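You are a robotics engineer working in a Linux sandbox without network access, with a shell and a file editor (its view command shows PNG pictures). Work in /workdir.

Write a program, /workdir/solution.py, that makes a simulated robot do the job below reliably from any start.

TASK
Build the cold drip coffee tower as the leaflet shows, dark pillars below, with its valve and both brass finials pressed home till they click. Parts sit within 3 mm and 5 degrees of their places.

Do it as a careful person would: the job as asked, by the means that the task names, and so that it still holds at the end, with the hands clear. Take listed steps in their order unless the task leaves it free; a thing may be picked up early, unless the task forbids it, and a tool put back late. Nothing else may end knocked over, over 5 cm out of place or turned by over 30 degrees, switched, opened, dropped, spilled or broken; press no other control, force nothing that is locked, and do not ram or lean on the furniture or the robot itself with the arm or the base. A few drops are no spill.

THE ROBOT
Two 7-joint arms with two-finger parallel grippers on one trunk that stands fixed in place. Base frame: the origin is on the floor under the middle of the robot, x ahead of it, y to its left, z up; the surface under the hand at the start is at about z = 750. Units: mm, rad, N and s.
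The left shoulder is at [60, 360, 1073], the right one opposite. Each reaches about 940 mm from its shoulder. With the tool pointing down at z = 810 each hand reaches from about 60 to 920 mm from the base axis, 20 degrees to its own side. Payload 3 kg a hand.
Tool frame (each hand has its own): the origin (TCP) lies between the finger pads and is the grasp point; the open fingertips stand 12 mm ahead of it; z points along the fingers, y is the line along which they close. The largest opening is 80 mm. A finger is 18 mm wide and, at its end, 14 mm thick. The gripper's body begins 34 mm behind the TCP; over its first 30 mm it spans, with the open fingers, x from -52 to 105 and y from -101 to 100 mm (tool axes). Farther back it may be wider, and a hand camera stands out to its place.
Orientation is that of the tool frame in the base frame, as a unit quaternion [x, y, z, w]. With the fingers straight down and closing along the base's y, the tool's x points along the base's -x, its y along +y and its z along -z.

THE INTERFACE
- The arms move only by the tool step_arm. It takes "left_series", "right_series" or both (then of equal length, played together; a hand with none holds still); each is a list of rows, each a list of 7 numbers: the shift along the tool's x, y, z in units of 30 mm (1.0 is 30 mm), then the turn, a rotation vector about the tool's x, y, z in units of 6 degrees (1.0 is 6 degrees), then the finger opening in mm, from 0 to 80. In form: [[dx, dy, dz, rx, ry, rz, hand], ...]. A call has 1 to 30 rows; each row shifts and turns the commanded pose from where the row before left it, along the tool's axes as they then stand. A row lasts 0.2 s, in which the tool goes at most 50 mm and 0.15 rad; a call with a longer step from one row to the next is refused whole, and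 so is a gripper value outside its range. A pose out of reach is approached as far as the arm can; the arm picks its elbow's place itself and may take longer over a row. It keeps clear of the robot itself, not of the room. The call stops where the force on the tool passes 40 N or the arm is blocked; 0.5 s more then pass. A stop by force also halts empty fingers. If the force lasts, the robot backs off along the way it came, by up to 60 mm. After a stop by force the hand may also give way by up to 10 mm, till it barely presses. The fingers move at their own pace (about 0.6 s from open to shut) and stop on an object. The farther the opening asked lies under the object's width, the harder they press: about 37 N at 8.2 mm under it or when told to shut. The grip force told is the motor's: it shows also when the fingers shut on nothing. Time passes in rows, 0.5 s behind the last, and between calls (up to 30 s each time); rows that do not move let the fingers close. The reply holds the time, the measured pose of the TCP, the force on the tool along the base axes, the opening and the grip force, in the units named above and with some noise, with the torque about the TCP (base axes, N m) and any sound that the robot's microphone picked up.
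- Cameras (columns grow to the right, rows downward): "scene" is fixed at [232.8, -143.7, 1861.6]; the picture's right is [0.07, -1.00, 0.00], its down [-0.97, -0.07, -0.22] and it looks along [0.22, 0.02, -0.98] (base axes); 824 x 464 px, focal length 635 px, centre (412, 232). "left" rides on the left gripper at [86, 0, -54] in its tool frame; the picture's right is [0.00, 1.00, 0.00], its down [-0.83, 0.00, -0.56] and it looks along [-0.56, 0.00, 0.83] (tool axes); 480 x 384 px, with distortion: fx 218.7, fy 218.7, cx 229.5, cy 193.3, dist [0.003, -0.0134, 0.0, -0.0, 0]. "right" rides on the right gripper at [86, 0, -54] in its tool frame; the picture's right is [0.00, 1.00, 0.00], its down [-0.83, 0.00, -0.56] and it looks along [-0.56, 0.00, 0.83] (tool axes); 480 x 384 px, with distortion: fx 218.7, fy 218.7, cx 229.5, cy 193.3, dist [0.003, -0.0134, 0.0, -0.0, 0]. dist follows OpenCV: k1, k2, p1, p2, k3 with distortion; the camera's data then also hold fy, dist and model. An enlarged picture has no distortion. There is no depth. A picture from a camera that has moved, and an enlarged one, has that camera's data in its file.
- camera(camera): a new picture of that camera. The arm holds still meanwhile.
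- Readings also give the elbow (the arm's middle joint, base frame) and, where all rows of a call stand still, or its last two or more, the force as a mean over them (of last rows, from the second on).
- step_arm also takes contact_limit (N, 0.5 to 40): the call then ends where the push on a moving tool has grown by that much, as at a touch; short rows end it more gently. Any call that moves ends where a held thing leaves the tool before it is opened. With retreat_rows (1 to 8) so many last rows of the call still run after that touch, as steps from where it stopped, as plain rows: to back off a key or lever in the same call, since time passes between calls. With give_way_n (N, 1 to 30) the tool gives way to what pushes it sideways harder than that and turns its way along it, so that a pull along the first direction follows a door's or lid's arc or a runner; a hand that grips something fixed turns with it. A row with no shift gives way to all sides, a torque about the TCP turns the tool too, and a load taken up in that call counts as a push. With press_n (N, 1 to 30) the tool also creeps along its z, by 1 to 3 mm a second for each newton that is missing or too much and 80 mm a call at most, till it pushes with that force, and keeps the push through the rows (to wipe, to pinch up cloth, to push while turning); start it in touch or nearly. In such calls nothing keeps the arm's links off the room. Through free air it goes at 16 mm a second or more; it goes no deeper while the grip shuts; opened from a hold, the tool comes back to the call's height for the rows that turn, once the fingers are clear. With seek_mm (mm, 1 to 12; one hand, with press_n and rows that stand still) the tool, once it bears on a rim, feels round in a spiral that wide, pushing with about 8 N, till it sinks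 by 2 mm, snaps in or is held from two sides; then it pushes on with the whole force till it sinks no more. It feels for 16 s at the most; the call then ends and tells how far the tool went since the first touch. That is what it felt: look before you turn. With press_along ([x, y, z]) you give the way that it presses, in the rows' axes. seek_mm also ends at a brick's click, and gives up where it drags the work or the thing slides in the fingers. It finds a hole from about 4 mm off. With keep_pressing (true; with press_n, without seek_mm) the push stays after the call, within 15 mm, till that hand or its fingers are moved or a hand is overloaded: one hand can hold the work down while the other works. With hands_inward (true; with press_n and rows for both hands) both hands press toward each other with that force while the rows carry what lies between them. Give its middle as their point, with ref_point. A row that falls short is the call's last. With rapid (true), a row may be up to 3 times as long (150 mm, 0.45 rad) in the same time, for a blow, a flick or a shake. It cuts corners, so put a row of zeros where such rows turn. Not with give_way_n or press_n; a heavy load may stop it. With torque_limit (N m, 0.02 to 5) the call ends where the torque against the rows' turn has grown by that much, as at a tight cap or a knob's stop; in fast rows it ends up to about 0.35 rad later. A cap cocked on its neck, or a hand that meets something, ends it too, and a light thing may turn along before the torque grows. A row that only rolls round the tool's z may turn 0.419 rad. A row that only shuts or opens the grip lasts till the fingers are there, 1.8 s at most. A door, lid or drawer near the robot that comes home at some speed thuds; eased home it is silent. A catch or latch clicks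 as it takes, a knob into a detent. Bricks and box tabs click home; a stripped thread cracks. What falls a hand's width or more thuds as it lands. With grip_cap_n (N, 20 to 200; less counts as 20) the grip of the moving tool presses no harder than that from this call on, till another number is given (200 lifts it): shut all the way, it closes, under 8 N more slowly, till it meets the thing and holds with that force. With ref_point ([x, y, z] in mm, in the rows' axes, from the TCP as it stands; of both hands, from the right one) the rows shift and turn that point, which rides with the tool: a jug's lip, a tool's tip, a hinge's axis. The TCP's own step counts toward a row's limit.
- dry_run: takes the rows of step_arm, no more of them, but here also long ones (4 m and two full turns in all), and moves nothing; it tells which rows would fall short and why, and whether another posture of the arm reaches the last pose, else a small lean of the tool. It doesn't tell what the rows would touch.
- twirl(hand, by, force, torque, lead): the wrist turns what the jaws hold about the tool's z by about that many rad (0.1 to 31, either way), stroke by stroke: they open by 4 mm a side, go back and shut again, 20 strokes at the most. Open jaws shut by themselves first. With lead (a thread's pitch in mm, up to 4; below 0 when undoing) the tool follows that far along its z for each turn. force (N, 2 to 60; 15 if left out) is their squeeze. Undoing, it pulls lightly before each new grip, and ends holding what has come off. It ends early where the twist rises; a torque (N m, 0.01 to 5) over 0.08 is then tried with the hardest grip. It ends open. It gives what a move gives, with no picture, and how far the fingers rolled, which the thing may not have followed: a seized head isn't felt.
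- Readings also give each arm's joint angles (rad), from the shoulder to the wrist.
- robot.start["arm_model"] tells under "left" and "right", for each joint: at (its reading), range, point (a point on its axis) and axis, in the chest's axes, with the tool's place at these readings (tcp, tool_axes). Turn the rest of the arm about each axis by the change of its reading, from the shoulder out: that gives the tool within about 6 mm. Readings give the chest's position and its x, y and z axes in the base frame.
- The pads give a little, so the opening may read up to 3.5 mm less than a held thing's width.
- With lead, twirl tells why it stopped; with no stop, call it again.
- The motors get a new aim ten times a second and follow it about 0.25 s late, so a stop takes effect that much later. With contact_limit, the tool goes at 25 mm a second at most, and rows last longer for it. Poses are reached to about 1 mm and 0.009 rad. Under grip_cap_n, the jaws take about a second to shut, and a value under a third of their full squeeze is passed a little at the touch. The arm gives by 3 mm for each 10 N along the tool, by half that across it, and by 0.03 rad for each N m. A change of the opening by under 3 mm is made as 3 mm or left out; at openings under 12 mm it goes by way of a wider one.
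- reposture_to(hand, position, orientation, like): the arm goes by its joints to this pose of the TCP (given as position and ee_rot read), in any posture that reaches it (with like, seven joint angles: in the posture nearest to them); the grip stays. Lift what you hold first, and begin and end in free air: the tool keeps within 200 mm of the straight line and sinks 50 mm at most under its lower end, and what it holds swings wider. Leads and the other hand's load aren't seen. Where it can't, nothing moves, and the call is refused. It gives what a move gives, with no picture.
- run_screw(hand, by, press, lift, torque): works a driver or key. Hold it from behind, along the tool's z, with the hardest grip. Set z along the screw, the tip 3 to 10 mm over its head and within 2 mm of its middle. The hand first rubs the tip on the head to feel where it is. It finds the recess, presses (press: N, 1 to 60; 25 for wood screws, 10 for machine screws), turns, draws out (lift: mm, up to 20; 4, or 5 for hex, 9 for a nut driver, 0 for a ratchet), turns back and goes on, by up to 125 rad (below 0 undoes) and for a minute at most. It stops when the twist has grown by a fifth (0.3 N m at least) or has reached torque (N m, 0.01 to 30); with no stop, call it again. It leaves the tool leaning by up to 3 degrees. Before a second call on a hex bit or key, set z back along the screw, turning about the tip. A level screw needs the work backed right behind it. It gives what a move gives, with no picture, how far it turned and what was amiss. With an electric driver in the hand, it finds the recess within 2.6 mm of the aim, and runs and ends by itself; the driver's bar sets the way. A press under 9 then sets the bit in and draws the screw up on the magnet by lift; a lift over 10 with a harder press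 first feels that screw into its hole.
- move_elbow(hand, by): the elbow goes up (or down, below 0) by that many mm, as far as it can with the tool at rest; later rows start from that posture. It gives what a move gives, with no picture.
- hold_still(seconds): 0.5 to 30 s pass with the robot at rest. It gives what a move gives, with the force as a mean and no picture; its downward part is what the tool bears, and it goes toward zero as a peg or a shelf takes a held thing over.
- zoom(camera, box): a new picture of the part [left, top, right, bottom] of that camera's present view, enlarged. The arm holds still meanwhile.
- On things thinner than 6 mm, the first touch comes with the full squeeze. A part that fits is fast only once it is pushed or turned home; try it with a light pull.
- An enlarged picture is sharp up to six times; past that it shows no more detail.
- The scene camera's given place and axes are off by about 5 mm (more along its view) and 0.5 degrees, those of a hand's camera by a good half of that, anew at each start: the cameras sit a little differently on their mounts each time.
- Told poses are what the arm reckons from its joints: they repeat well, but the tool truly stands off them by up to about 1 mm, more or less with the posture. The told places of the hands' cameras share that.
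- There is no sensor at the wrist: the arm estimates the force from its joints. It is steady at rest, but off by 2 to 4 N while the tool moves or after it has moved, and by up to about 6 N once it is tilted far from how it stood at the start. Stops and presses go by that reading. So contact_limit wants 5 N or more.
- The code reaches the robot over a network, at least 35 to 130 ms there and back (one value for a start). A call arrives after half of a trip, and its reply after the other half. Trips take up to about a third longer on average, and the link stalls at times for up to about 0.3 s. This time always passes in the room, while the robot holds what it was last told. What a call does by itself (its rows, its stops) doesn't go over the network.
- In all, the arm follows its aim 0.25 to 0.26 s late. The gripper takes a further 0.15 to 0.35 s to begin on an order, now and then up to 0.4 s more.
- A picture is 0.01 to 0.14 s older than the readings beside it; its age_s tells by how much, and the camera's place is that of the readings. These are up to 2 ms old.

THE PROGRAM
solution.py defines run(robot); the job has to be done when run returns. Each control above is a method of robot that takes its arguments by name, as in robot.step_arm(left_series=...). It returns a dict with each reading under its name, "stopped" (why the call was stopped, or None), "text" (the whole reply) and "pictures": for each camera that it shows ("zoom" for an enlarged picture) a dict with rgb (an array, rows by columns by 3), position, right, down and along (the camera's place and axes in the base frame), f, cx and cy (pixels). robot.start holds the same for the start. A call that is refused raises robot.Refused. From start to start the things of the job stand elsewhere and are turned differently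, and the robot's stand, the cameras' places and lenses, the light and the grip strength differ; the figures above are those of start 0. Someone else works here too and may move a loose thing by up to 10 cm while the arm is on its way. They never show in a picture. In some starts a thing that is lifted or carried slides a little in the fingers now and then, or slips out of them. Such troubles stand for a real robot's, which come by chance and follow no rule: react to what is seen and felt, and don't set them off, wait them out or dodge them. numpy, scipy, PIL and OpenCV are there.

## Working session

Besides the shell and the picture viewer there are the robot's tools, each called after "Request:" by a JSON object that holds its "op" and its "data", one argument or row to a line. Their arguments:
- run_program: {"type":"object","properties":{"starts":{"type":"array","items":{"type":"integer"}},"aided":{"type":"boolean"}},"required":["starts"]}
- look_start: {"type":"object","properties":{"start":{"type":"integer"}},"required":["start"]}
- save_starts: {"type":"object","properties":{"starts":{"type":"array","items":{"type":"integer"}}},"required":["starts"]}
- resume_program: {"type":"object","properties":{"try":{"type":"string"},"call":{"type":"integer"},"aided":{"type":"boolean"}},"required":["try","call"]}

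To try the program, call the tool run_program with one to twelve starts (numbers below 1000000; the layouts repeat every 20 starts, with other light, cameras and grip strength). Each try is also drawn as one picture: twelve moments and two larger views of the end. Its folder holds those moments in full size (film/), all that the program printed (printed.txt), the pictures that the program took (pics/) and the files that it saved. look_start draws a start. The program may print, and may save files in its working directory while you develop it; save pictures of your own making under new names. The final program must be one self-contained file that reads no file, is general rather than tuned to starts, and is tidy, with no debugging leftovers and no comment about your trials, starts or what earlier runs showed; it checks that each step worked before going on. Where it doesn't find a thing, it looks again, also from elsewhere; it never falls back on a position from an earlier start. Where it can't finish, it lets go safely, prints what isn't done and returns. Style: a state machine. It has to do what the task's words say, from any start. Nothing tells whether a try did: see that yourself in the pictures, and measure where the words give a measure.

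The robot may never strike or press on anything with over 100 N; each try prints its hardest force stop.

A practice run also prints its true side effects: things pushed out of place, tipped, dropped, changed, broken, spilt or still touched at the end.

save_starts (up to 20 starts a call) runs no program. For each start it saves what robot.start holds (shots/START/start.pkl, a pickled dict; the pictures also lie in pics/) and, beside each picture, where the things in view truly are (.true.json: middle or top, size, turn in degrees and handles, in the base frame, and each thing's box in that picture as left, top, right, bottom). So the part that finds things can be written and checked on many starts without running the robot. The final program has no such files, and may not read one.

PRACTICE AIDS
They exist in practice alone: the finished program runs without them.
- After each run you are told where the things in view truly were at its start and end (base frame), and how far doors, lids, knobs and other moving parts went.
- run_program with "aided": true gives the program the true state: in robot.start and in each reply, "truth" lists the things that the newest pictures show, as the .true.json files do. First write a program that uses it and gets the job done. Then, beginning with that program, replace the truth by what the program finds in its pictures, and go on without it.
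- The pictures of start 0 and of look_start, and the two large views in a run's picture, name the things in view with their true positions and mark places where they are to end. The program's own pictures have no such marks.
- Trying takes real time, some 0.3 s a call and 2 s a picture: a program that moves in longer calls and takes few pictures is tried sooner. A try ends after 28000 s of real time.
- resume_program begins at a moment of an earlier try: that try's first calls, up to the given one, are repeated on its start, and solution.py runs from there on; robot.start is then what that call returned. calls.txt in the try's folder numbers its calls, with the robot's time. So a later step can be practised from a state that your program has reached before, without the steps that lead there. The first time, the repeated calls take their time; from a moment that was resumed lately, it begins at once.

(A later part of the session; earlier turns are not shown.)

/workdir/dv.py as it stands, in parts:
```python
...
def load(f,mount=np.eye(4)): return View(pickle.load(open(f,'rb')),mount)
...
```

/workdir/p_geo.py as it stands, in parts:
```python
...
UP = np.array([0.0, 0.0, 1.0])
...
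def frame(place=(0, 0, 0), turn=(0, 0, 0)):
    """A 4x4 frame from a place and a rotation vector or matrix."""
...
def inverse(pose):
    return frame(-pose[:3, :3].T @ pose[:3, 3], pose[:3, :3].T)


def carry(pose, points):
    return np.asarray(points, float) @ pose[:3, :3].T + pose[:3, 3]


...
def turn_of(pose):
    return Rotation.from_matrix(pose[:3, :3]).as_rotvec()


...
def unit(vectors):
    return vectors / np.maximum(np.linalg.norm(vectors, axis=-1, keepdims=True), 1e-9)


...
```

```bash
cd /workdir; cat runs/*_start15/printed.txt | sed 's/  */ /g'; head -8 $(ls -d runs/*_start12 | tail -1)/printed.txt| sed 's/  */ /g'
```

```text
foot [ 500. 55. 1000.] e [-0.3 0.2 0.1] [0. 0. 0.] [ 0.25 0.05 0.36 2.21 -0.02 0.89 0.62] [ 143. 309. 1385.] [-1.8, 0.2, 0.2]
finial [ 296. 423. 1000.] e [-0.1 -0.4 -0.8] [-6. -2. -2.] [ 0.22 -1.12 -0.55 3.03 -0.52 1.21 0.15] [-178. 456. 1275.] [0.1, -0.5, 0.9]
finial [296. 423. 930.] e [ 0. 1.1 28.2] [4. 0. 2.] [ 0.63 -1.48 -1.08 3.03 -1.07 1.54 0.54] [-148. 603. 1141.] [-1.2, 0.2, 0.7]
finial [296. 423. 870.] e [-0.6 0. 86.9] [6. 2. 2.] [ 0.64 -1.5 -1.09 3.03 -1.09 1.55 0.55] [-146. 606. 1135.] [-1.3, 0.1, 0.8]
finial [296. 423. 830.] e [-6.000e-01 -1.000e-01 1.269e+02] [6. 2. 2.] [ 0.64 -1.49 -1.09 3.03 -1.09 1.55 0.55] [-146. 606. 1135.] [-1.4, 0.1, 0.7]
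finial [296. 423. 805.] e [-6.000e-01 -1.000e-01 1.519e+02] [6. 2. 2.] [ 0.64 -1.49 -1.09 3.03 -1.09 1.55 0.55] [-146. 606. 1135.] [-1.4, 0.1, 0.9]
finial [296. 423. 870.] e [-0.6 -0.1 86.9] [6. 2. 2.] [ 0.64 -1.49 -1.09 3.03 -1.09 1.55 0.55] [-146. 606. 1135.] [-1.4, 0.1, 0.9]
finial [ 296. 423. 1000.] e [ 0.4 0.6 -0.3] [-4. -2. 2.] [ 0.65 -1.47 -0.92 2.97 -0.91 1.57 0.52] [-146. 600. 1153.] [0.2, -0.6, 1.4]
foot [ 500. 55. 1000.] e [-1.3 -1. -0.8] [ 6. 0. -4.] [ 2.33 -0.46 -1.64 2.18 -0.56 1.01 1. ] [ 221. 409. 1353.] [-1.3, 0.1, 2.3]
spreader [ 315. 259. 1000.] e [-0.2 0.6 -0.6] [-2. -2. -4.] [ 1.17 -1.16 -0.84 2.93 -0.78 1.3 1.01] [ 13. 630. 1250.] [0.7, 0.5, 0.8]
spreader [315. 259. 930.] e [-1. -0.5 0.5] [0. 8. 6.] [ 1.18 -1.01 -1.03 3. -0.96 1.08 1.05] [ 32. 613. 1278.] [-0.7, 0.7, 1.0]
spreader [315. 259. 870.] e [ 0.5 -0.6 36.3] [0. 6. 6.] [ 1.2 -0.92 -1.12 3.02 -1.03 0.98 1.07] [ 47. 600. 1294.] [-0.4, -0.6, 1.3]
spreader [315. 259. 830.] e [ 0.4 -0.4 75.3] [-2. 6. 8.] [ 1.21 -0.92 -1.13 3.02 -1.04 0.98 1.08] [ 48. 602. 1292.] [-1.1, 0.0, 1.1]
spreader [315. 259. 805.] e [ 0.3 -0.5 100.3] [0. 6. 8.] [ 1.21 -0.92 -1.13 3.02 -1.04 0.98 1.08] [ 48. 602. 1292.] [-1.0, -0.2, 1.1]
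spreader [315. 259. 870.] e [ 0.3 -0.5 35.3] [0. 6. 8.] [ 1.21 -0.92 -1.13 3.02 -1.04 0.98 1.08] [ 48. 602. 1292.] [-1.0, -0.1, 1.3]
spreader [ 315. 259. 1000.] e [-0.7 0.5 0.7] [ 0. -6. -4.] [ 1.17 -1.16 -0.83 2.93 -0.78 1.31 1.01] [ 12. 631. 1250.] [-1.1, -0.6, 0.4]
foot [ 500. 55. 1000.] e [ 0.7 -1.3 -0.2] [ 2. -2. -2.] [ 2.34 -0.42 -1.66 2.18 -0.51 0.99 0.97] [ 214. 400. 1358.] [-0.7, 0.1, 0.9]
 [ 450. 500. 1100.] e [-1.2 0.8 -1.8] [-6. 0. -4.] [ 1.01 -1.06 -1.03 2.37 -0.84 1.53 0.36] [ -16. 613. 1265.] [-0.2, -1.2, 1.3]
foot [ 500. 55. 1000.] e [-1.2 -0.2 -0.4] [-4. 2. 0.] [ 0.45 0.25 0.33 1.94 -0.1 0.96 0.83] [ 188. -269. 1359.] [0.4, -2.4, -0.3]
cover [ 332. -330. 1000.] e [ 0.4 0.1 -3. ] [ 8. -4. 4.] [ 0.17 -0.85 -0.07 2.99 -0.05 0.99 0.14] [-118. -396. 1344.] [2.2, 0.6, 0.1]
cover [ 332. -330. 870.] e [ 0.3 -1.4 0.5] [-6. 2. -6.] [-0.91 -1.17 1.45 2.99 1.38 1.19 -0.74] [ -52. -83. 1205.] [0.7, -1.2, 1.0]
cover [ 332. -330. 805.] e [-0.4 0.8 0.5] [ 6. -2. 4.] [-1.06 -1.1 1.76 2.95 1.66 1.07 -0.85] [ -9. -68. 1203.] [1.6, -0.2, 0.1]
cover [ 332. -330. 1000.] e [ 0.2 0.7 -0.3] [-4. -2. 2.] [-0.85 -1.34 0.96 2.9 0.93 1.48 -0.66] [ -85. -92. 1190.] [-0.5, -0.4, -2.2]
foot [ 500. 55. 1000.] e [ 1.8 -0.9 -0.6] [-2. 6. -2.] [-1.22 -1.22 1.5 1.84 1.21 1.55 0.07] [ 37. -55. 1188.] [-1.1, -1.9, 1.9]
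 [ 711. -49. 1000.] e [ 0. 0.8 -0.1] [ 2. -0. -2.] [ 0.44 0.84 0.22 1. -0.17 1.32 0.38] [ 314. 221. 1225.] [-0.8, 1.5, 0.9]
 [ 711. -49. 1080.] e [-0.1 -0.4 -1. ] [ 0. 0. -2.] [ 0.47 0.88 0.21 0.72 -0.16 1.55 0.36] [ 315. 211. 1212.] [0.1, 0.2, 1.0]
 [ 711. -49. 1100.] e [-0.3 0. 0.6] [-0. -2. 8.] [ 0.51 1. 0.18 0.44 -0.16 1.7 0.35] [ 323. 195. 1176.] [-1.0, 0.7, 1.7]
 [ 711. -49. 1120.] e [ -0.5 0.3 -19.4] [-0. -2. 8.] [ 0.51 1. 0.18 0.44 -0.16 1.7 0.35] [ 323. 196. 1176.] [-1.0, 0.7, 1.8]
 [ 696. -109. 960.] e [-1. 0. -0.1] [ 0. 0. -0.] [ 0.63 1.38 0.16 0.1 -0.16 1.66 0.4 ] [ 316. 159. 1052.] [-2.2, 2.1, 0.5]
 [ 696. -109. 1000.] e [0.2 0.4 0.5] [ 0. 0. -0.] [ 0.61 1.25 0.16 0.25 -0.15 1.65 0.4 ] [ 319. 163. 1097.] [-0.4, 0.2, -1.1]
 [ 696. -109. 1020.] e [ 0.4 0.3 -0.2] [ 0. 0. -0.] [ 0.59 1.11 0.16 0.45 -0.14 1.59 0.42] [ 318. 171. 1139.] [1.1, 0.1, 1.3]
 [ 696. -109. 1050.] e [ -1.4 0.2 -23.7] [ 0. 2. -2.] [ 0.59 1.08 0.15 0.5 -0.13 1.57 0.42] [ 316. 173. 1151.] [-0.9, 1.9, 1.0]
```

```bash
cd /workdir; cat > t3.py <<'E'
from dv import *
from scipy.optimize import least_squares
st=pickle.load(open('shots/15/start.pkl','rb'))
class Chain:
    def __init__(s,m):
        s.at=np.array(m['at']);s.rng=np.array(m['range']);s.pt=np.array(m['point'])+[0,0,1073];s.ax=unit(np.array(m['axis']))
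        s.tool=frame(np.array(m['tcp'])+[0,0,1073],np.array(m['tool_axes']).T)
    def fk(s,q):
        T=np.eye(4);P=[];A=[]
        Rs=Rotation.from_rotvec(s.ax*(q-s.at)[:,None]).as_matrix()
        for R,p,a in zip(Rs,s.pt,s.ax):
            P.append(carry(T,p));A.append(T[:3,:3]@a); T=T@frame(p-R@p,R)
        return T@s.tool,np.array(P),np.array(A)
def down(x,y,z,yaw=0): return frame((x,y,z),UP*np.radians(yaw))@frame(turn=(0,np.pi,0))
if __name__=='__main__':
  c=Chain(st['arm_model']['left']); rng=np.random.default_rng(0)
  for P in ((296,423),(315,259),(361,389)):
   for z in (770,870,1000):
    G=down(*P,z); S=c.pt[0]; b=np.arctan2(S[1]-P[1],S[0]-P[0]); out=[]
    for dl in range(-165,166,15):
        W=np.array([P[0]+88*np.cos(b+np.radians(dl)),P[1]+88*np.sin(b+np.radians(dl)),z+207])
        def res(q):
            T,p,a=c.fk(q); return np.r_[T[:3,3]-G[:3,3],200*turn_of(T@inverse(G)),p[4]-W]
        best=None
        for k in range(8):
            q0=np.array([rng.uniform(-1.5,1.5),-.6,rng.uniform(-1.5,1.5),2.6,np.clip(np.radians(dl)*rng.choice([-1,1]),-2.7,2.7),1,0.])
            r=least_squares(res,q0,bounds=(c.rng[:,0]-[0,0,0,0,0,0,9],c.rng[:,1]+[0,0,0,0,0,0,9]),max_nfev=40)
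            if r.cost<2:
                e=c.fk(r.x)[1][3]; m=np.minimum(r.x-c.rng[:,0],c.rng[:,1]-r.x)[:6].min()
                if e[2]>1050 and(best is None or m>best[0]): best=(m,r.x,e)
        if best and dl%30==0 or best and abs(dl) in(75,105): print(P,z,dl,'m %.2f'%best[0],best[1].round(2),best[2].round())
E
time python3 t3.py | sed 's/  */ /g'
```

```text
(296, 423) 770 -150 m 0.13 [-0.19 0.35 -0.2 2.65 -2.73 -0.17 2.36] [ 237. 411. 1343.]
(296, 423) 770 -120 m 0.31 [-0.13 0.33 -0.37 2.73 -2.31 -0.16 1.83] [ 230. 412. 1347.]
(296, 423) 770 -105 m 0.26 [-0.1 0.31 -0.44 2.78 -2.09 -0.15 1.57] [ 224. 412. 1350.]
(296, 423) 770 -90 m 0.20 [-0.12 0.29 -0.46 2.84 -1.87 -0.13 1.31] [ 216. 415. 1354.]
(296, 423) 770 -75 m 0.13 [-0.57 0.24 -0.05 2.9 -1.67 -0.01 1.05] [ 187. 447. 1361.]
(296, 423) 770 -60 m 0.07 [ 0.99 -0.94 -1.94 2.97 -1.82 0.89 0.79] [ -25. 631. 1234.]
(296, 423) 770 60 m 0.07 [-0.71 0.3 0.75 2.97 1.32 -0.21 -1.31] [ 211. 417. 1357.]
(296, 423) 770 75 m 0.13 [ 0.06 0.24 0.05 2.9 1.67 -0.01 -1.57] [ 214. 348. 1361.]
(296, 423) 770 90 m 0.20 [-0.4 0.29 0.46 2.84 1.87 -0.13 -1.83] [ 223. 390. 1354.]
(296, 423) 770 105 m 0.26 [-0.42 0.31 0.44 2.78 2.09 -0.15 -2.09] [ 229. 396. 1350.]
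(296, 423) 770 120 m 0.31 [-0.4 0.33 0.37 2.73 2.31 -0.16 -2.35] [ 233. 400. 1347.]
(296, 423) 770 150 m 0.13 [-0.33 0.35 0.2 2.65 2.73 -0.17 -2.88] [ 238. 404. 1343.]
(296, 423) 870 -150 m 0.10 [-2. -0.19 1.6 2.69 -2.71 -0.48 -3.92] [ 161. 337. 1383.]
(296, 423) 1000 -30 m 0.02 [ 0.34 -1.19 -0.67 3.02 -0.64 1.29 0.26] [-176. 499. 1252.]
(296, 423) 1000 30 m 0.02 [-0.87 -1.19 0.67 3.02 0.64 1.29 -0.79] [ -75. 122. 1252.]
(315, 259) 770 -105 m 0.31 [ 0.79 0.41 -0.65 2.69 -2.02 -0.27 -4.07] [ 226. 264. 1337.]
(315, 259) 770 -90 m 0.19 [ 1.05 0.49 -0.91 2.76 -1.74 -0.39 1.95] [ 214. 224. 1327.]
(315, 259) 770 -60 m 0.15 [ 1.73 -0.95 -1.94 2.89 -1.75 0.88 1.43] [ 180. 618. 1232.]
(315, 259) 770 -30 m 0.04 [ 0.45 0.21 -0.27 3. -0.72 -0.09 0.9 ] [ 200. 317. 1365.]
(315, 259) 770 30 m 0.04 [ 0.3 0.21 0.27 3. 0.72 -0.09 -0.15] [ 192. 296. 1365.]
(315, 259) 770 60 m 0.15 [-0.98 -0.95 1.94 2.89 1.75 0.88 -0.67] [ -30. 89. 1232.]
(315, 259) 770 90 m 0.19 [-0.29 0.49 0.91 2.76 1.73 -0.39 -1.19] [ 265. 354. 1327.]
(315, 259) 770 105 m 0.31 [-0.04 0.41 0.66 2.69 2.02 -0.27 -1.46] [ 247. 316. 1337.]
(315, 259) 770 120 m 0.33 [ 0.09 0.39 0.5 2.64 2.26 -0.24 -1.72] [ 244. 304. 1337.]
(315, 259) 770 150 m 0.16 [ 0.25 0.39 0.25 2.56 2.71 -0.23 -2.24] [ 244. 293. 1334.]
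(315, 259) 870 -150 m 0.06 [ 1.48 0.23 -1.24 2.6 -2.7 -0.51 -3.29] [ 146. 270. 1375.]
(315, 259) 1000 -30 m 0.09 [ 1.04 -1.04 -0.71 2.94 -0.65 1.2 0.9 ] [ -16. 596. 1286.]
(315, 259) 1000 0 m 0.05 [ 0.38 -0.85 0. 2.99 0. 1. 0.38] [-109. 427. 1344.]
(315, 259) 1000 30 m 0.09 [-0.29 -1.04 0.71 2.94 0.65 1.2 -0.15] [-157. 240. 1286.]
(361, 389) 770 -150 m 0.17 [ 0.08 0.44 -0.29 2.47 -2.69 -0.28 -3.76] [ 267. 367. 1325.]
(361, 389) 770 -120 m 0.25 [ 0.31 0.47 -0.61 2.55 -2.22 -0.33 2. ] [ 267. 342. 1325.]
(361, 389) 770 -105 m 0.17 [ 0.5 0.52 -0.82 2.61 -1.95 -0.4 -4.55] [ 270. 313. 1318.]
(361, 389) 770 -60 m 0.23 [-1.37 0.46 0.9 2.81 -1.47 0.35 0.95] [ 161. 528. 1334.]
(361, 389) 770 -30 m 0.11 [-0.24 0.23 -0.04 2.92 -0.71 -0.02 0.43] [ 207. 400. 1362.]
(361, 389) 770 0 m 0.07 [-0.1 0.22 0. 2.97 0. -0.04 -0.1 ] [ 207. 374. 1364.]
(361, 389) 770 30 m 0.11 [ 0.05 0.23 0.04 2.92 0.71 -0.02 -0.62] [ 212. 349. 1362.]
(361, 389) 770 60 m 0.23 [ 1.17 0.46 -0.9 2.81 1.47 0.35 -1.14] [ 191. 215. 1334.]
(361, 389) 770 105 m 0.17 [-0.7 0.52 0.82 2.61 1.95 -0.4 -1.93] [ 257. 447. 1318.]
(361, 389) 770 120 m 0.25 [-0.51 0.47 0.61 2.55 2.21 -0.33 -2.19] [ 260. 417. 1325.]
(361, 389) 870 -150 m 0.03 [ 0.82 0.27 -1.05 2.51 -2.68 -0.55 -3.76] [ 197. 318. 1366.]
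(361, 389) 870 -30 m 0.05 [ 0.7 -0.43 -1.02 2.98 -0.78 0.53 0.43] [ 33. 474. 1378.]
(361, 389) 870 0 m 0.01 [-0.1 -0.29 0. 3.03 0. 0.4 -0.1 ] [ 50. 359. 1399.]
(361, 389) 870 30 m 0.05 [-0.89 -0.44 1.02 2.98 0.79 0.53 -0.62] [ 55. 242. 1378.]
(361, 389) 870 150 m 0.03 [-1.02 0.27 1.06 2.51 2.67 -0.55 3.57] [ 186. 428. 1366.]
(361, 389) 1000 -30 m 0.17 [ 0.63 -0.93 -0.77 2.87 -0.66 1.14 0.43] [ -82. 535. 1309.]
(361, 389) 1000 0 m 0.12 [-0.1 -0.71 0. 2.91 0. 0.94 -0.1 ] [ -84. 346. 1366.]
(361, 389) 1000 30 m 0.17 [-0.83 -0.93 0.77 2.87 0.66 1.14 -0.62] [ -46. 161. 1309.]
real	0m45.898s
user	0m44.904s
sys	0m0.136s
```

```bash
cd /workdir && ls -la && cat p_geo.py p_kit.py
```

```text
total 116
drwxr-xr-x  7 agent agent  4096 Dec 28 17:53 .
drwxr-xr-x 22 root  root   4096 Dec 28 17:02 ..
-rw-r--r--  1 agent agent  5116 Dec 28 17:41 dv.py
-rw-r--r--  1 agent agent   457 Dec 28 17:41 m0.pkl
-rw-r--r--  1 agent agent   457 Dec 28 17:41 m0b.pkl
-rw-r--r--  1 agent agent   457 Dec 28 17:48 m10.pkl
-rw-r--r--  1 agent agent   647 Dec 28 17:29 mont.py
-rw-r--r--  1 agent agent 10507 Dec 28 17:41 p_geo.py
-rw-r--r--  1 agent agent  2101 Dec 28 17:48 p_kit.py
-rw-r--r--  1 agent agent  9432 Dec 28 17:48 p_vis.py
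drwxr-xr-x  2 agent agent  4096 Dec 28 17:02 pics
drwxr-xr-x 10 agent agent  4096 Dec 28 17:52 runs
drwxr-xr-x 22 agent agent  4096 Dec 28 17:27 shots
-rw-r--r--  1 agent agent  4343 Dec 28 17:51 solution.py
drwxr-xr-x  3 agent agent  4096 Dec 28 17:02 start0
-rw-r--r--  1 agent agent   435 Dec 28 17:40 t1.py
-rw-r--r--  1 agent agent  4356 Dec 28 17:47 t2.py
-rw-r--r--  1 agent agent  1789 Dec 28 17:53 t3.py
-rw-r--r--  1 agent agent   488 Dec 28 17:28 tab.py
drwxr-xr-x  2 agent agent  4096 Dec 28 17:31 v
-rw-r--r--  1 agent agent  2813 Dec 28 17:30 xlib.py
import cv2
import numpy as np
from scipy.spatial.transform import Rotation

UP = np.array([0.0, 0.0, 1.0])


# --------------------------------------------------------------------------
# Frames
# --------------------------------------------------------------------------

def frame(place=(0, 0, 0), turn=(0, 0, 0)):
    """A 4x4 frame from a place and a rotation vector or matrix."""
    result = np.eye(4)
    turn = np.asarray(turn, float)
    result[:3, :3] = turn if turn.ndim == 2 else Rotation.from_rotvec(turn).as_matrix()
    result[:3, 3] = place
    return result


def inverse(pose):
    return frame(-pose[:3, :3].T @ pose[:3, 3], pose[:3, :3].T)


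def carry(pose, points):
    return np.asarray(points, float) @ pose[:3, :3].T + pose[:3, 3]


def shifted(pose, by):
    return frame(by) @ pose


def turn_of(pose):
    return Rotation.from_matrix(pose[:3, :3]).as_rotvec()


def yaw_of(pose):
    return np.arctan2(pose[1, 0], pose[0, 0])


def tilt_of(pose):
    return np.degrees(np.arccos(np.clip(pose[2, 2], -1, 1)))


def unit(vectors):
    return vectors / np.maximum(np.linalg.norm(vectors, axis=-1, keepdims=True), 1e-9)


def wrapped(angle, period=2 * np.pi):
    return (angle + period / 2) % period - period / 2


# --------------------------------------------------------------------------
# Solids: each tells its outline as seen from an eye, and what it hides
# --------------------------------------------------------------------------

def circle(radius, z, step, at=(0, 0)):
    count = int(np.clip(2 * np.pi * radius / step, 12, 120))
    angles = (np.arange(count) + 0.5) * 2 * np.pi / count
    out = np.stack([np.cos(angles), np.sin(angles), 0 * angles], 1)
    return out * radius + [at[0], at[1], z], np.cross(UP, out), out


def line(start, end, step):
    start, end = np.asarray(start, float), np.asarray(end, float)
    count = max(1, int(np.linalg.norm(end - start) / step))
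    along = (np.arange(count)[:, None] + 0.5) / count
    return start + along * (end - start), np.tile(unit(end - start), (count, 1))


class Turned:
    """A turned solid. Its profile runs from the axis at the bottom outward and round to the top."""

    def __init__(self, stuff, profile, at=(0, 0)):
        self.stuff = stuff
        self.profile = np.array(profile, float)
        self.at = np.array([at[0], at[1], 0.0])
        self.run = np.diff(self.profile, axis=0)
        self.normals = unit(self.run[:, ::-1] * [1, -1])

    def outline(self, eye, step):
        """Yields points, tangents, the outward normals, and a weight."""
        eye = eye - self.at
        for k in range(1, len(self.profile) - 1):
            radius, z = self.profile[k]
            before, after = self.normals[k - 1], self.normals[k]
            convex = before[0] * after[1] - before[1] * after[0] > 0
            points, tangents, out = circle(radius, z, step)
            facing = [np.sum((out * n[0] + UP * n[1]) * (eye - points), 1) > 0 for n in (before, after)]
            normals = unit(out * (before + after)[0] + UP * (before + after)[1])
            if convex:
                rim = facing[0] ^ facing[1]
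                yield points[rim] + self.at, tangents[rim], normals[rim], 1.0
            if before @ after < 0.75 and convex:
                crease = facing[0] & facing[1]
                yield points[crease] + self.at, tangents[crease], normals[crease], 0.4
        reach, bearing = np.hypot(eye[0], eye[1]), np.arctan2(eye[1], eye[0])
        for low, high, normal in zip(self.profile, self.profile[1:], self.normals):
            if normal[0] < 0.3 or np.linalg.norm(high - low) < 2:
                continue
            cosine = (normal @ low - normal[1] * eye[2]) / max(normal[0] * reach, 1e-6)
            if abs(cosine) < 1:
                for angle in bearing + np.arccos(cosine) * np.array([-1, 1]):
                    out = np.array([np.cos(angle), np.sin(angle), 0])
                    points, tangents = line(out * low[0] + UP * low[1], out * high[0] + UP * high[1], step)
                    yield points + self.at, tangents, np.tile(out * normal[0] + UP * normal[1], (len(points), 1)), 1.0

    def hides(self, points, eye):
        start, way = points - self.at, eye - points
        hidden = np.zeros(len(points), bool)
        flat_way, flat_start = np.sum(way[:, :2] ** 2, 1), np.sum(start[:, :2] ** 2, 1)
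        mixed = np.sum(way[:, :2] * start[:, :2], 1)
        with np.errstate(all="ignore"):
            for (r0, z0), (r1, z1) in zip(self.profile, self.profile[1:]):
                if z0 == z1:
                    t = (z0 - start[:, 2]) / way[:, 2]
                    radius = np.sqrt(flat_start + 2 * mixed * t + flat_way * t * t)
                    hidden |= (t > 0) & (t < 1) & ((radius - r0) * (radius - r1) <= 0)
                    continue
                slope = (r1 - r0) / (z1 - z0)
                here, rate = r0 + slope * (start[:, 2] - z0), slope * way[:, 2]
                a, b, c = flat_way - rate ** 2, mixed - here * rate, flat_start - here ** 2
                for sign in (-1, 1):
                    t = (-b + sign * np.sqrt(b * b - a * c)) / a
                    z = start[:, 2] + t * way[:, 2]
                    hidden |= (t > 0) & (t < 1) & ((z - z0) * (z - z1) <= 0)
        return hidden

    def skin(self, step):
        """Yields points of the surface with their normals."""
        for low, high, normal in zip(self.profile, self.profile[1:], self.normals):
            if np.linalg.norm(high - low) > 2:
                for radius, z in line(low, high, step)[0]:
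                    points, _, out = circle(radius, z, step)
                    yield points + self.at, out * normal[0] + UP * normal[1]


class Board:
    """A block with upright round holes, given as (x, radius)."""

    def __init__(self, stuff, low, high, holes=()):
        self.stuff, self.holes = stuff, holes
        self.low, self.high = np.array(low, float), np.array(high, float)

    def outline(self, eye, step):
        ends = np.array([self.low, self.high])
        for axis in range(3):
            one, two = (axis + 1) % 3, (axis + 2) % 3
            for i, j in ((0, 0), (0, 1), (1, 0), (1, 1)):
                edge, normal = ends.copy(), np.zeros(3)
                edge[:, one], edge[:, two] = ends[i, one], ends[j, two]
                normal[one], normal[two] = 2 * i - 1, 2 * j - 1
                faces = int(np.sum(normal * (eye - edge[0]) > 0))
                if faces:
                    points, tangents = line(*edge, 2 * step)
                    yield points, tangents, np.tile(unit(normal), (len(points), 1)), 1.0 if faces == 1 else 0.4
        for x, radius in self.holes:
            for z, side in ((self.low[2], -1), (self.high[2], 1)):
                points, tangents, out = circle(radius, z, step, (x, 0))
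                yield points, tangents, unit(UP * side - out), 1.0

    def hides(self, points, eye):
        way = eye - points
        way[np.abs(way) < 1e-9] = 1e-9
        cuts = np.stack([(self.low - points) / way, (self.high - points) / way])
        enter, leave = np.maximum(cuts.min(0).max(1), 0), np.minimum(cuts.max(0).min(1), 1)
        hidden = enter < leave
        for x, radius in self.holes:
            inside = [np.linalg.norm((points + way * t[:, None])[:, :2] - [x, 0], axis=1) < radius
                      for t in (enter, leave)]
            hidden &= ~(inside[0] & inside[1])
        return hidden

    def skin(self, step):
        x, y = np.meshgrid(*(np.arange(self.low[k] + 3, self.high[k] - 2, 2 * step) for k in (0, 1)))
        solid = np.ones(x.shape, bool)
        for at, radius in self.holes:
            solid &= np.hypot(x - at, y) > radius + 2
        for z, side in ((self.low[2], -1), (self.high[2], 1)):
            points = np.stack([x[solid], y[solid], np.full(solid.sum(), z)], 1)
            yield points, np.tile(UP * side, (len(points), 1))


class Bands:
    """The painted bands of a clear glass, given as (radius, lower edge, upper edge)."""

    def __init__(self, stuff, bands):
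        self.stuff, self.bands = stuff, bands

    def outline(self, eye, step):
        for radius, low, high in self.bands:
            for z, side in ((low, -1), (high, 1)):
                points, tangents, out = circle(radius, z, 1.5 * step)
                broad = np.abs(np.sum(out * unit(eye - points), 1)) > 0.15
                yield points[broad], tangents[broad], np.tile(UP * side, (broad.sum(), 1)), 1.0

    def hides(self, points, eye):
        return np.zeros(len(points), bool)

    def skin(self, step):
        for radius, low, high in self.bands:
            if high - low > 2:
                points, _, out = circle(radius, (low + high) / 2, step)
                yield points, out


class Shape:
    """A part, made of solids, with its origin in the middle of its underside."""

    def __init__(self, *solids):
        self.solids = solids

    def hides(self, pose, points, eye):
        back = inverse(pose)
        points, eye = carry(back, points), carry(back, eye)
        return np.any([solid.hides(points, eye) for solid in self.solids], 0)

    def outline(self, pose, eye, step, others=()):
        """The visible edges: points, tangents, outward normals, weights and stuffs."""
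        own_eye = carry(inverse(pose), eye)
        pieces = [(*piece, solid.stuff) for solid in self.solids for piece in solid.outline(own_eye, step)]
        points, tangents, normals = (np.concatenate([p[k] for p in pieces]) @ pose[:3, :3].T for k in range(3))
        points += pose[:3, 3]
        weights, stuffs = (np.concatenate([np.full(len(p[0]), p[k]) for p in pieces]) for k in (3, 4))
        seen = np.ones(len(points), bool)
        for shape, place in ((self, pose), *others):
            seen &= ~shape.hides(place, points + 0.15 * normals, eye)
        return points[seen], tangents[seen], normals[seen], weights[seen], stuffs[seen]

    def skin(self, pose, eye, step, others=()):
        """For each solid, its stuff and the points of its surface that face the eye."""
        for solid in self.solids:
            pieces = list(solid.skin(step))
            points = carry(pose, np.concatenate([p[0] for p in pieces]))
            normals = np.concatenate([p[1] for p in pieces]) @ pose[:3, :3].T
            seen = np.sum(normals * unit(eye - points), 1) > 0.3
            for shape, place in ((self, pose), *others):
                seen &= ~shape.hides(place, points + 0.3 * normals, eye)
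            yield solid.stuff, points[seen]


# --------------------------------------------------------------------------
# The kit (mm)
# --------------------------------------------------------------------------

PEG_X = 62.0


def peg(low, high, x=0.0):
    return Turned("brass", [(3.9, low), (3.9, high - 1.15), (2.75, high), (0, high)], (x, 0))


def pillar(stuff, length):
    return Shape(Turned(stuff, [(0, 0), (11, 0), (11, 9), (9.5, 12), (9.5, length - 12), (11, length - 9),
                                (11, length), (0, length)]), peg(length, length + 24))


FOOT = Shape(Board("wood", (-87.7, -55.7, 3), (87.7, 55.7, 15)),
             Turned("brass", [(33, 15), (33, 22), (31, 22), (29.5, 20.3), (29.5, 15)]),
             peg(15, 32, -PEG_X), peg(15, 32, PEG_X))
DECK = Shape(Board("wood", (-76, -28.5, 0), (76, 28.5, 10), [(-PEG_X, 4.4), (0, 21.5), (PEG_X, 4.4)]))
DARK = pillar("wood", 92)
PALE = pillar("pale", 72)
CARAFE = Shape(Bands("paint", [(29.1, 14.2, 15.8), (29.1, 26.2, 27.8), (29.1, 38.2, 39.8), (23.1, 60.3, 63.3)]))
CYLINDER = Shape(Bands("paint", [(21.1, 3, 6), (25.1, 14.4, 17.6), (21.1, 52.1, 55.1)]))
TANK = Shape(Bands("blue", [(31.1, 30.2, 31.8), (31.1, 40.2, 41.8), (31.1, 50.2, 51.8), (31.1, 58.2, 61.3)]),
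             Turned("brass", [(0, 3), (7.9, 3), (7.9, 18), (6, 18), (3.8, 15.5), (3.8, 4), (0, 4)]))
CATCHER = Shape(Turned("black", [(4.7, 0), (19, 0), (19, 7), (25, 7), (25, 16), (22, 16), (4.7, 2), (4.7, 0)]))
FILTER = Shape(Turned("steel", [(0, 0), (18, 0), (18, 40), (21, 40), (21, 49), (16.6, 49), (16.6, 2), (0, 2)]))
SPREADER = Shape(Turned("white", [(0, 0), (15.5, 0), (15.5, 7), (21, 7), (21, 16), (18, 16), (18, 7),
                                  (14.1, 7), (14.1, 2), (0, 2)]))
FINIAL = Shape(Turned("brass", [(0, 0), (10, 0), (10, 3), (8.3, 5.5), (10.5, 10.5), (10.5, 20), (9, 22.6),
                                (4.2, 27), (0, 27)]))
VALVE = Shape(Turned("brass", [(0, 0), (3.45, 0), (3.45, 66), (6.9, 66), (7.85, 67), (7.85, 85), (6.85, 86), (0, 86)]))
COVER = Shape(Turned("wood", [(8.6, 0), (27, 0), (27, 5), (31, 5), (31, 10), (14, 13), (14, 23), (8.6, 23), (8.6, 0)]))
```

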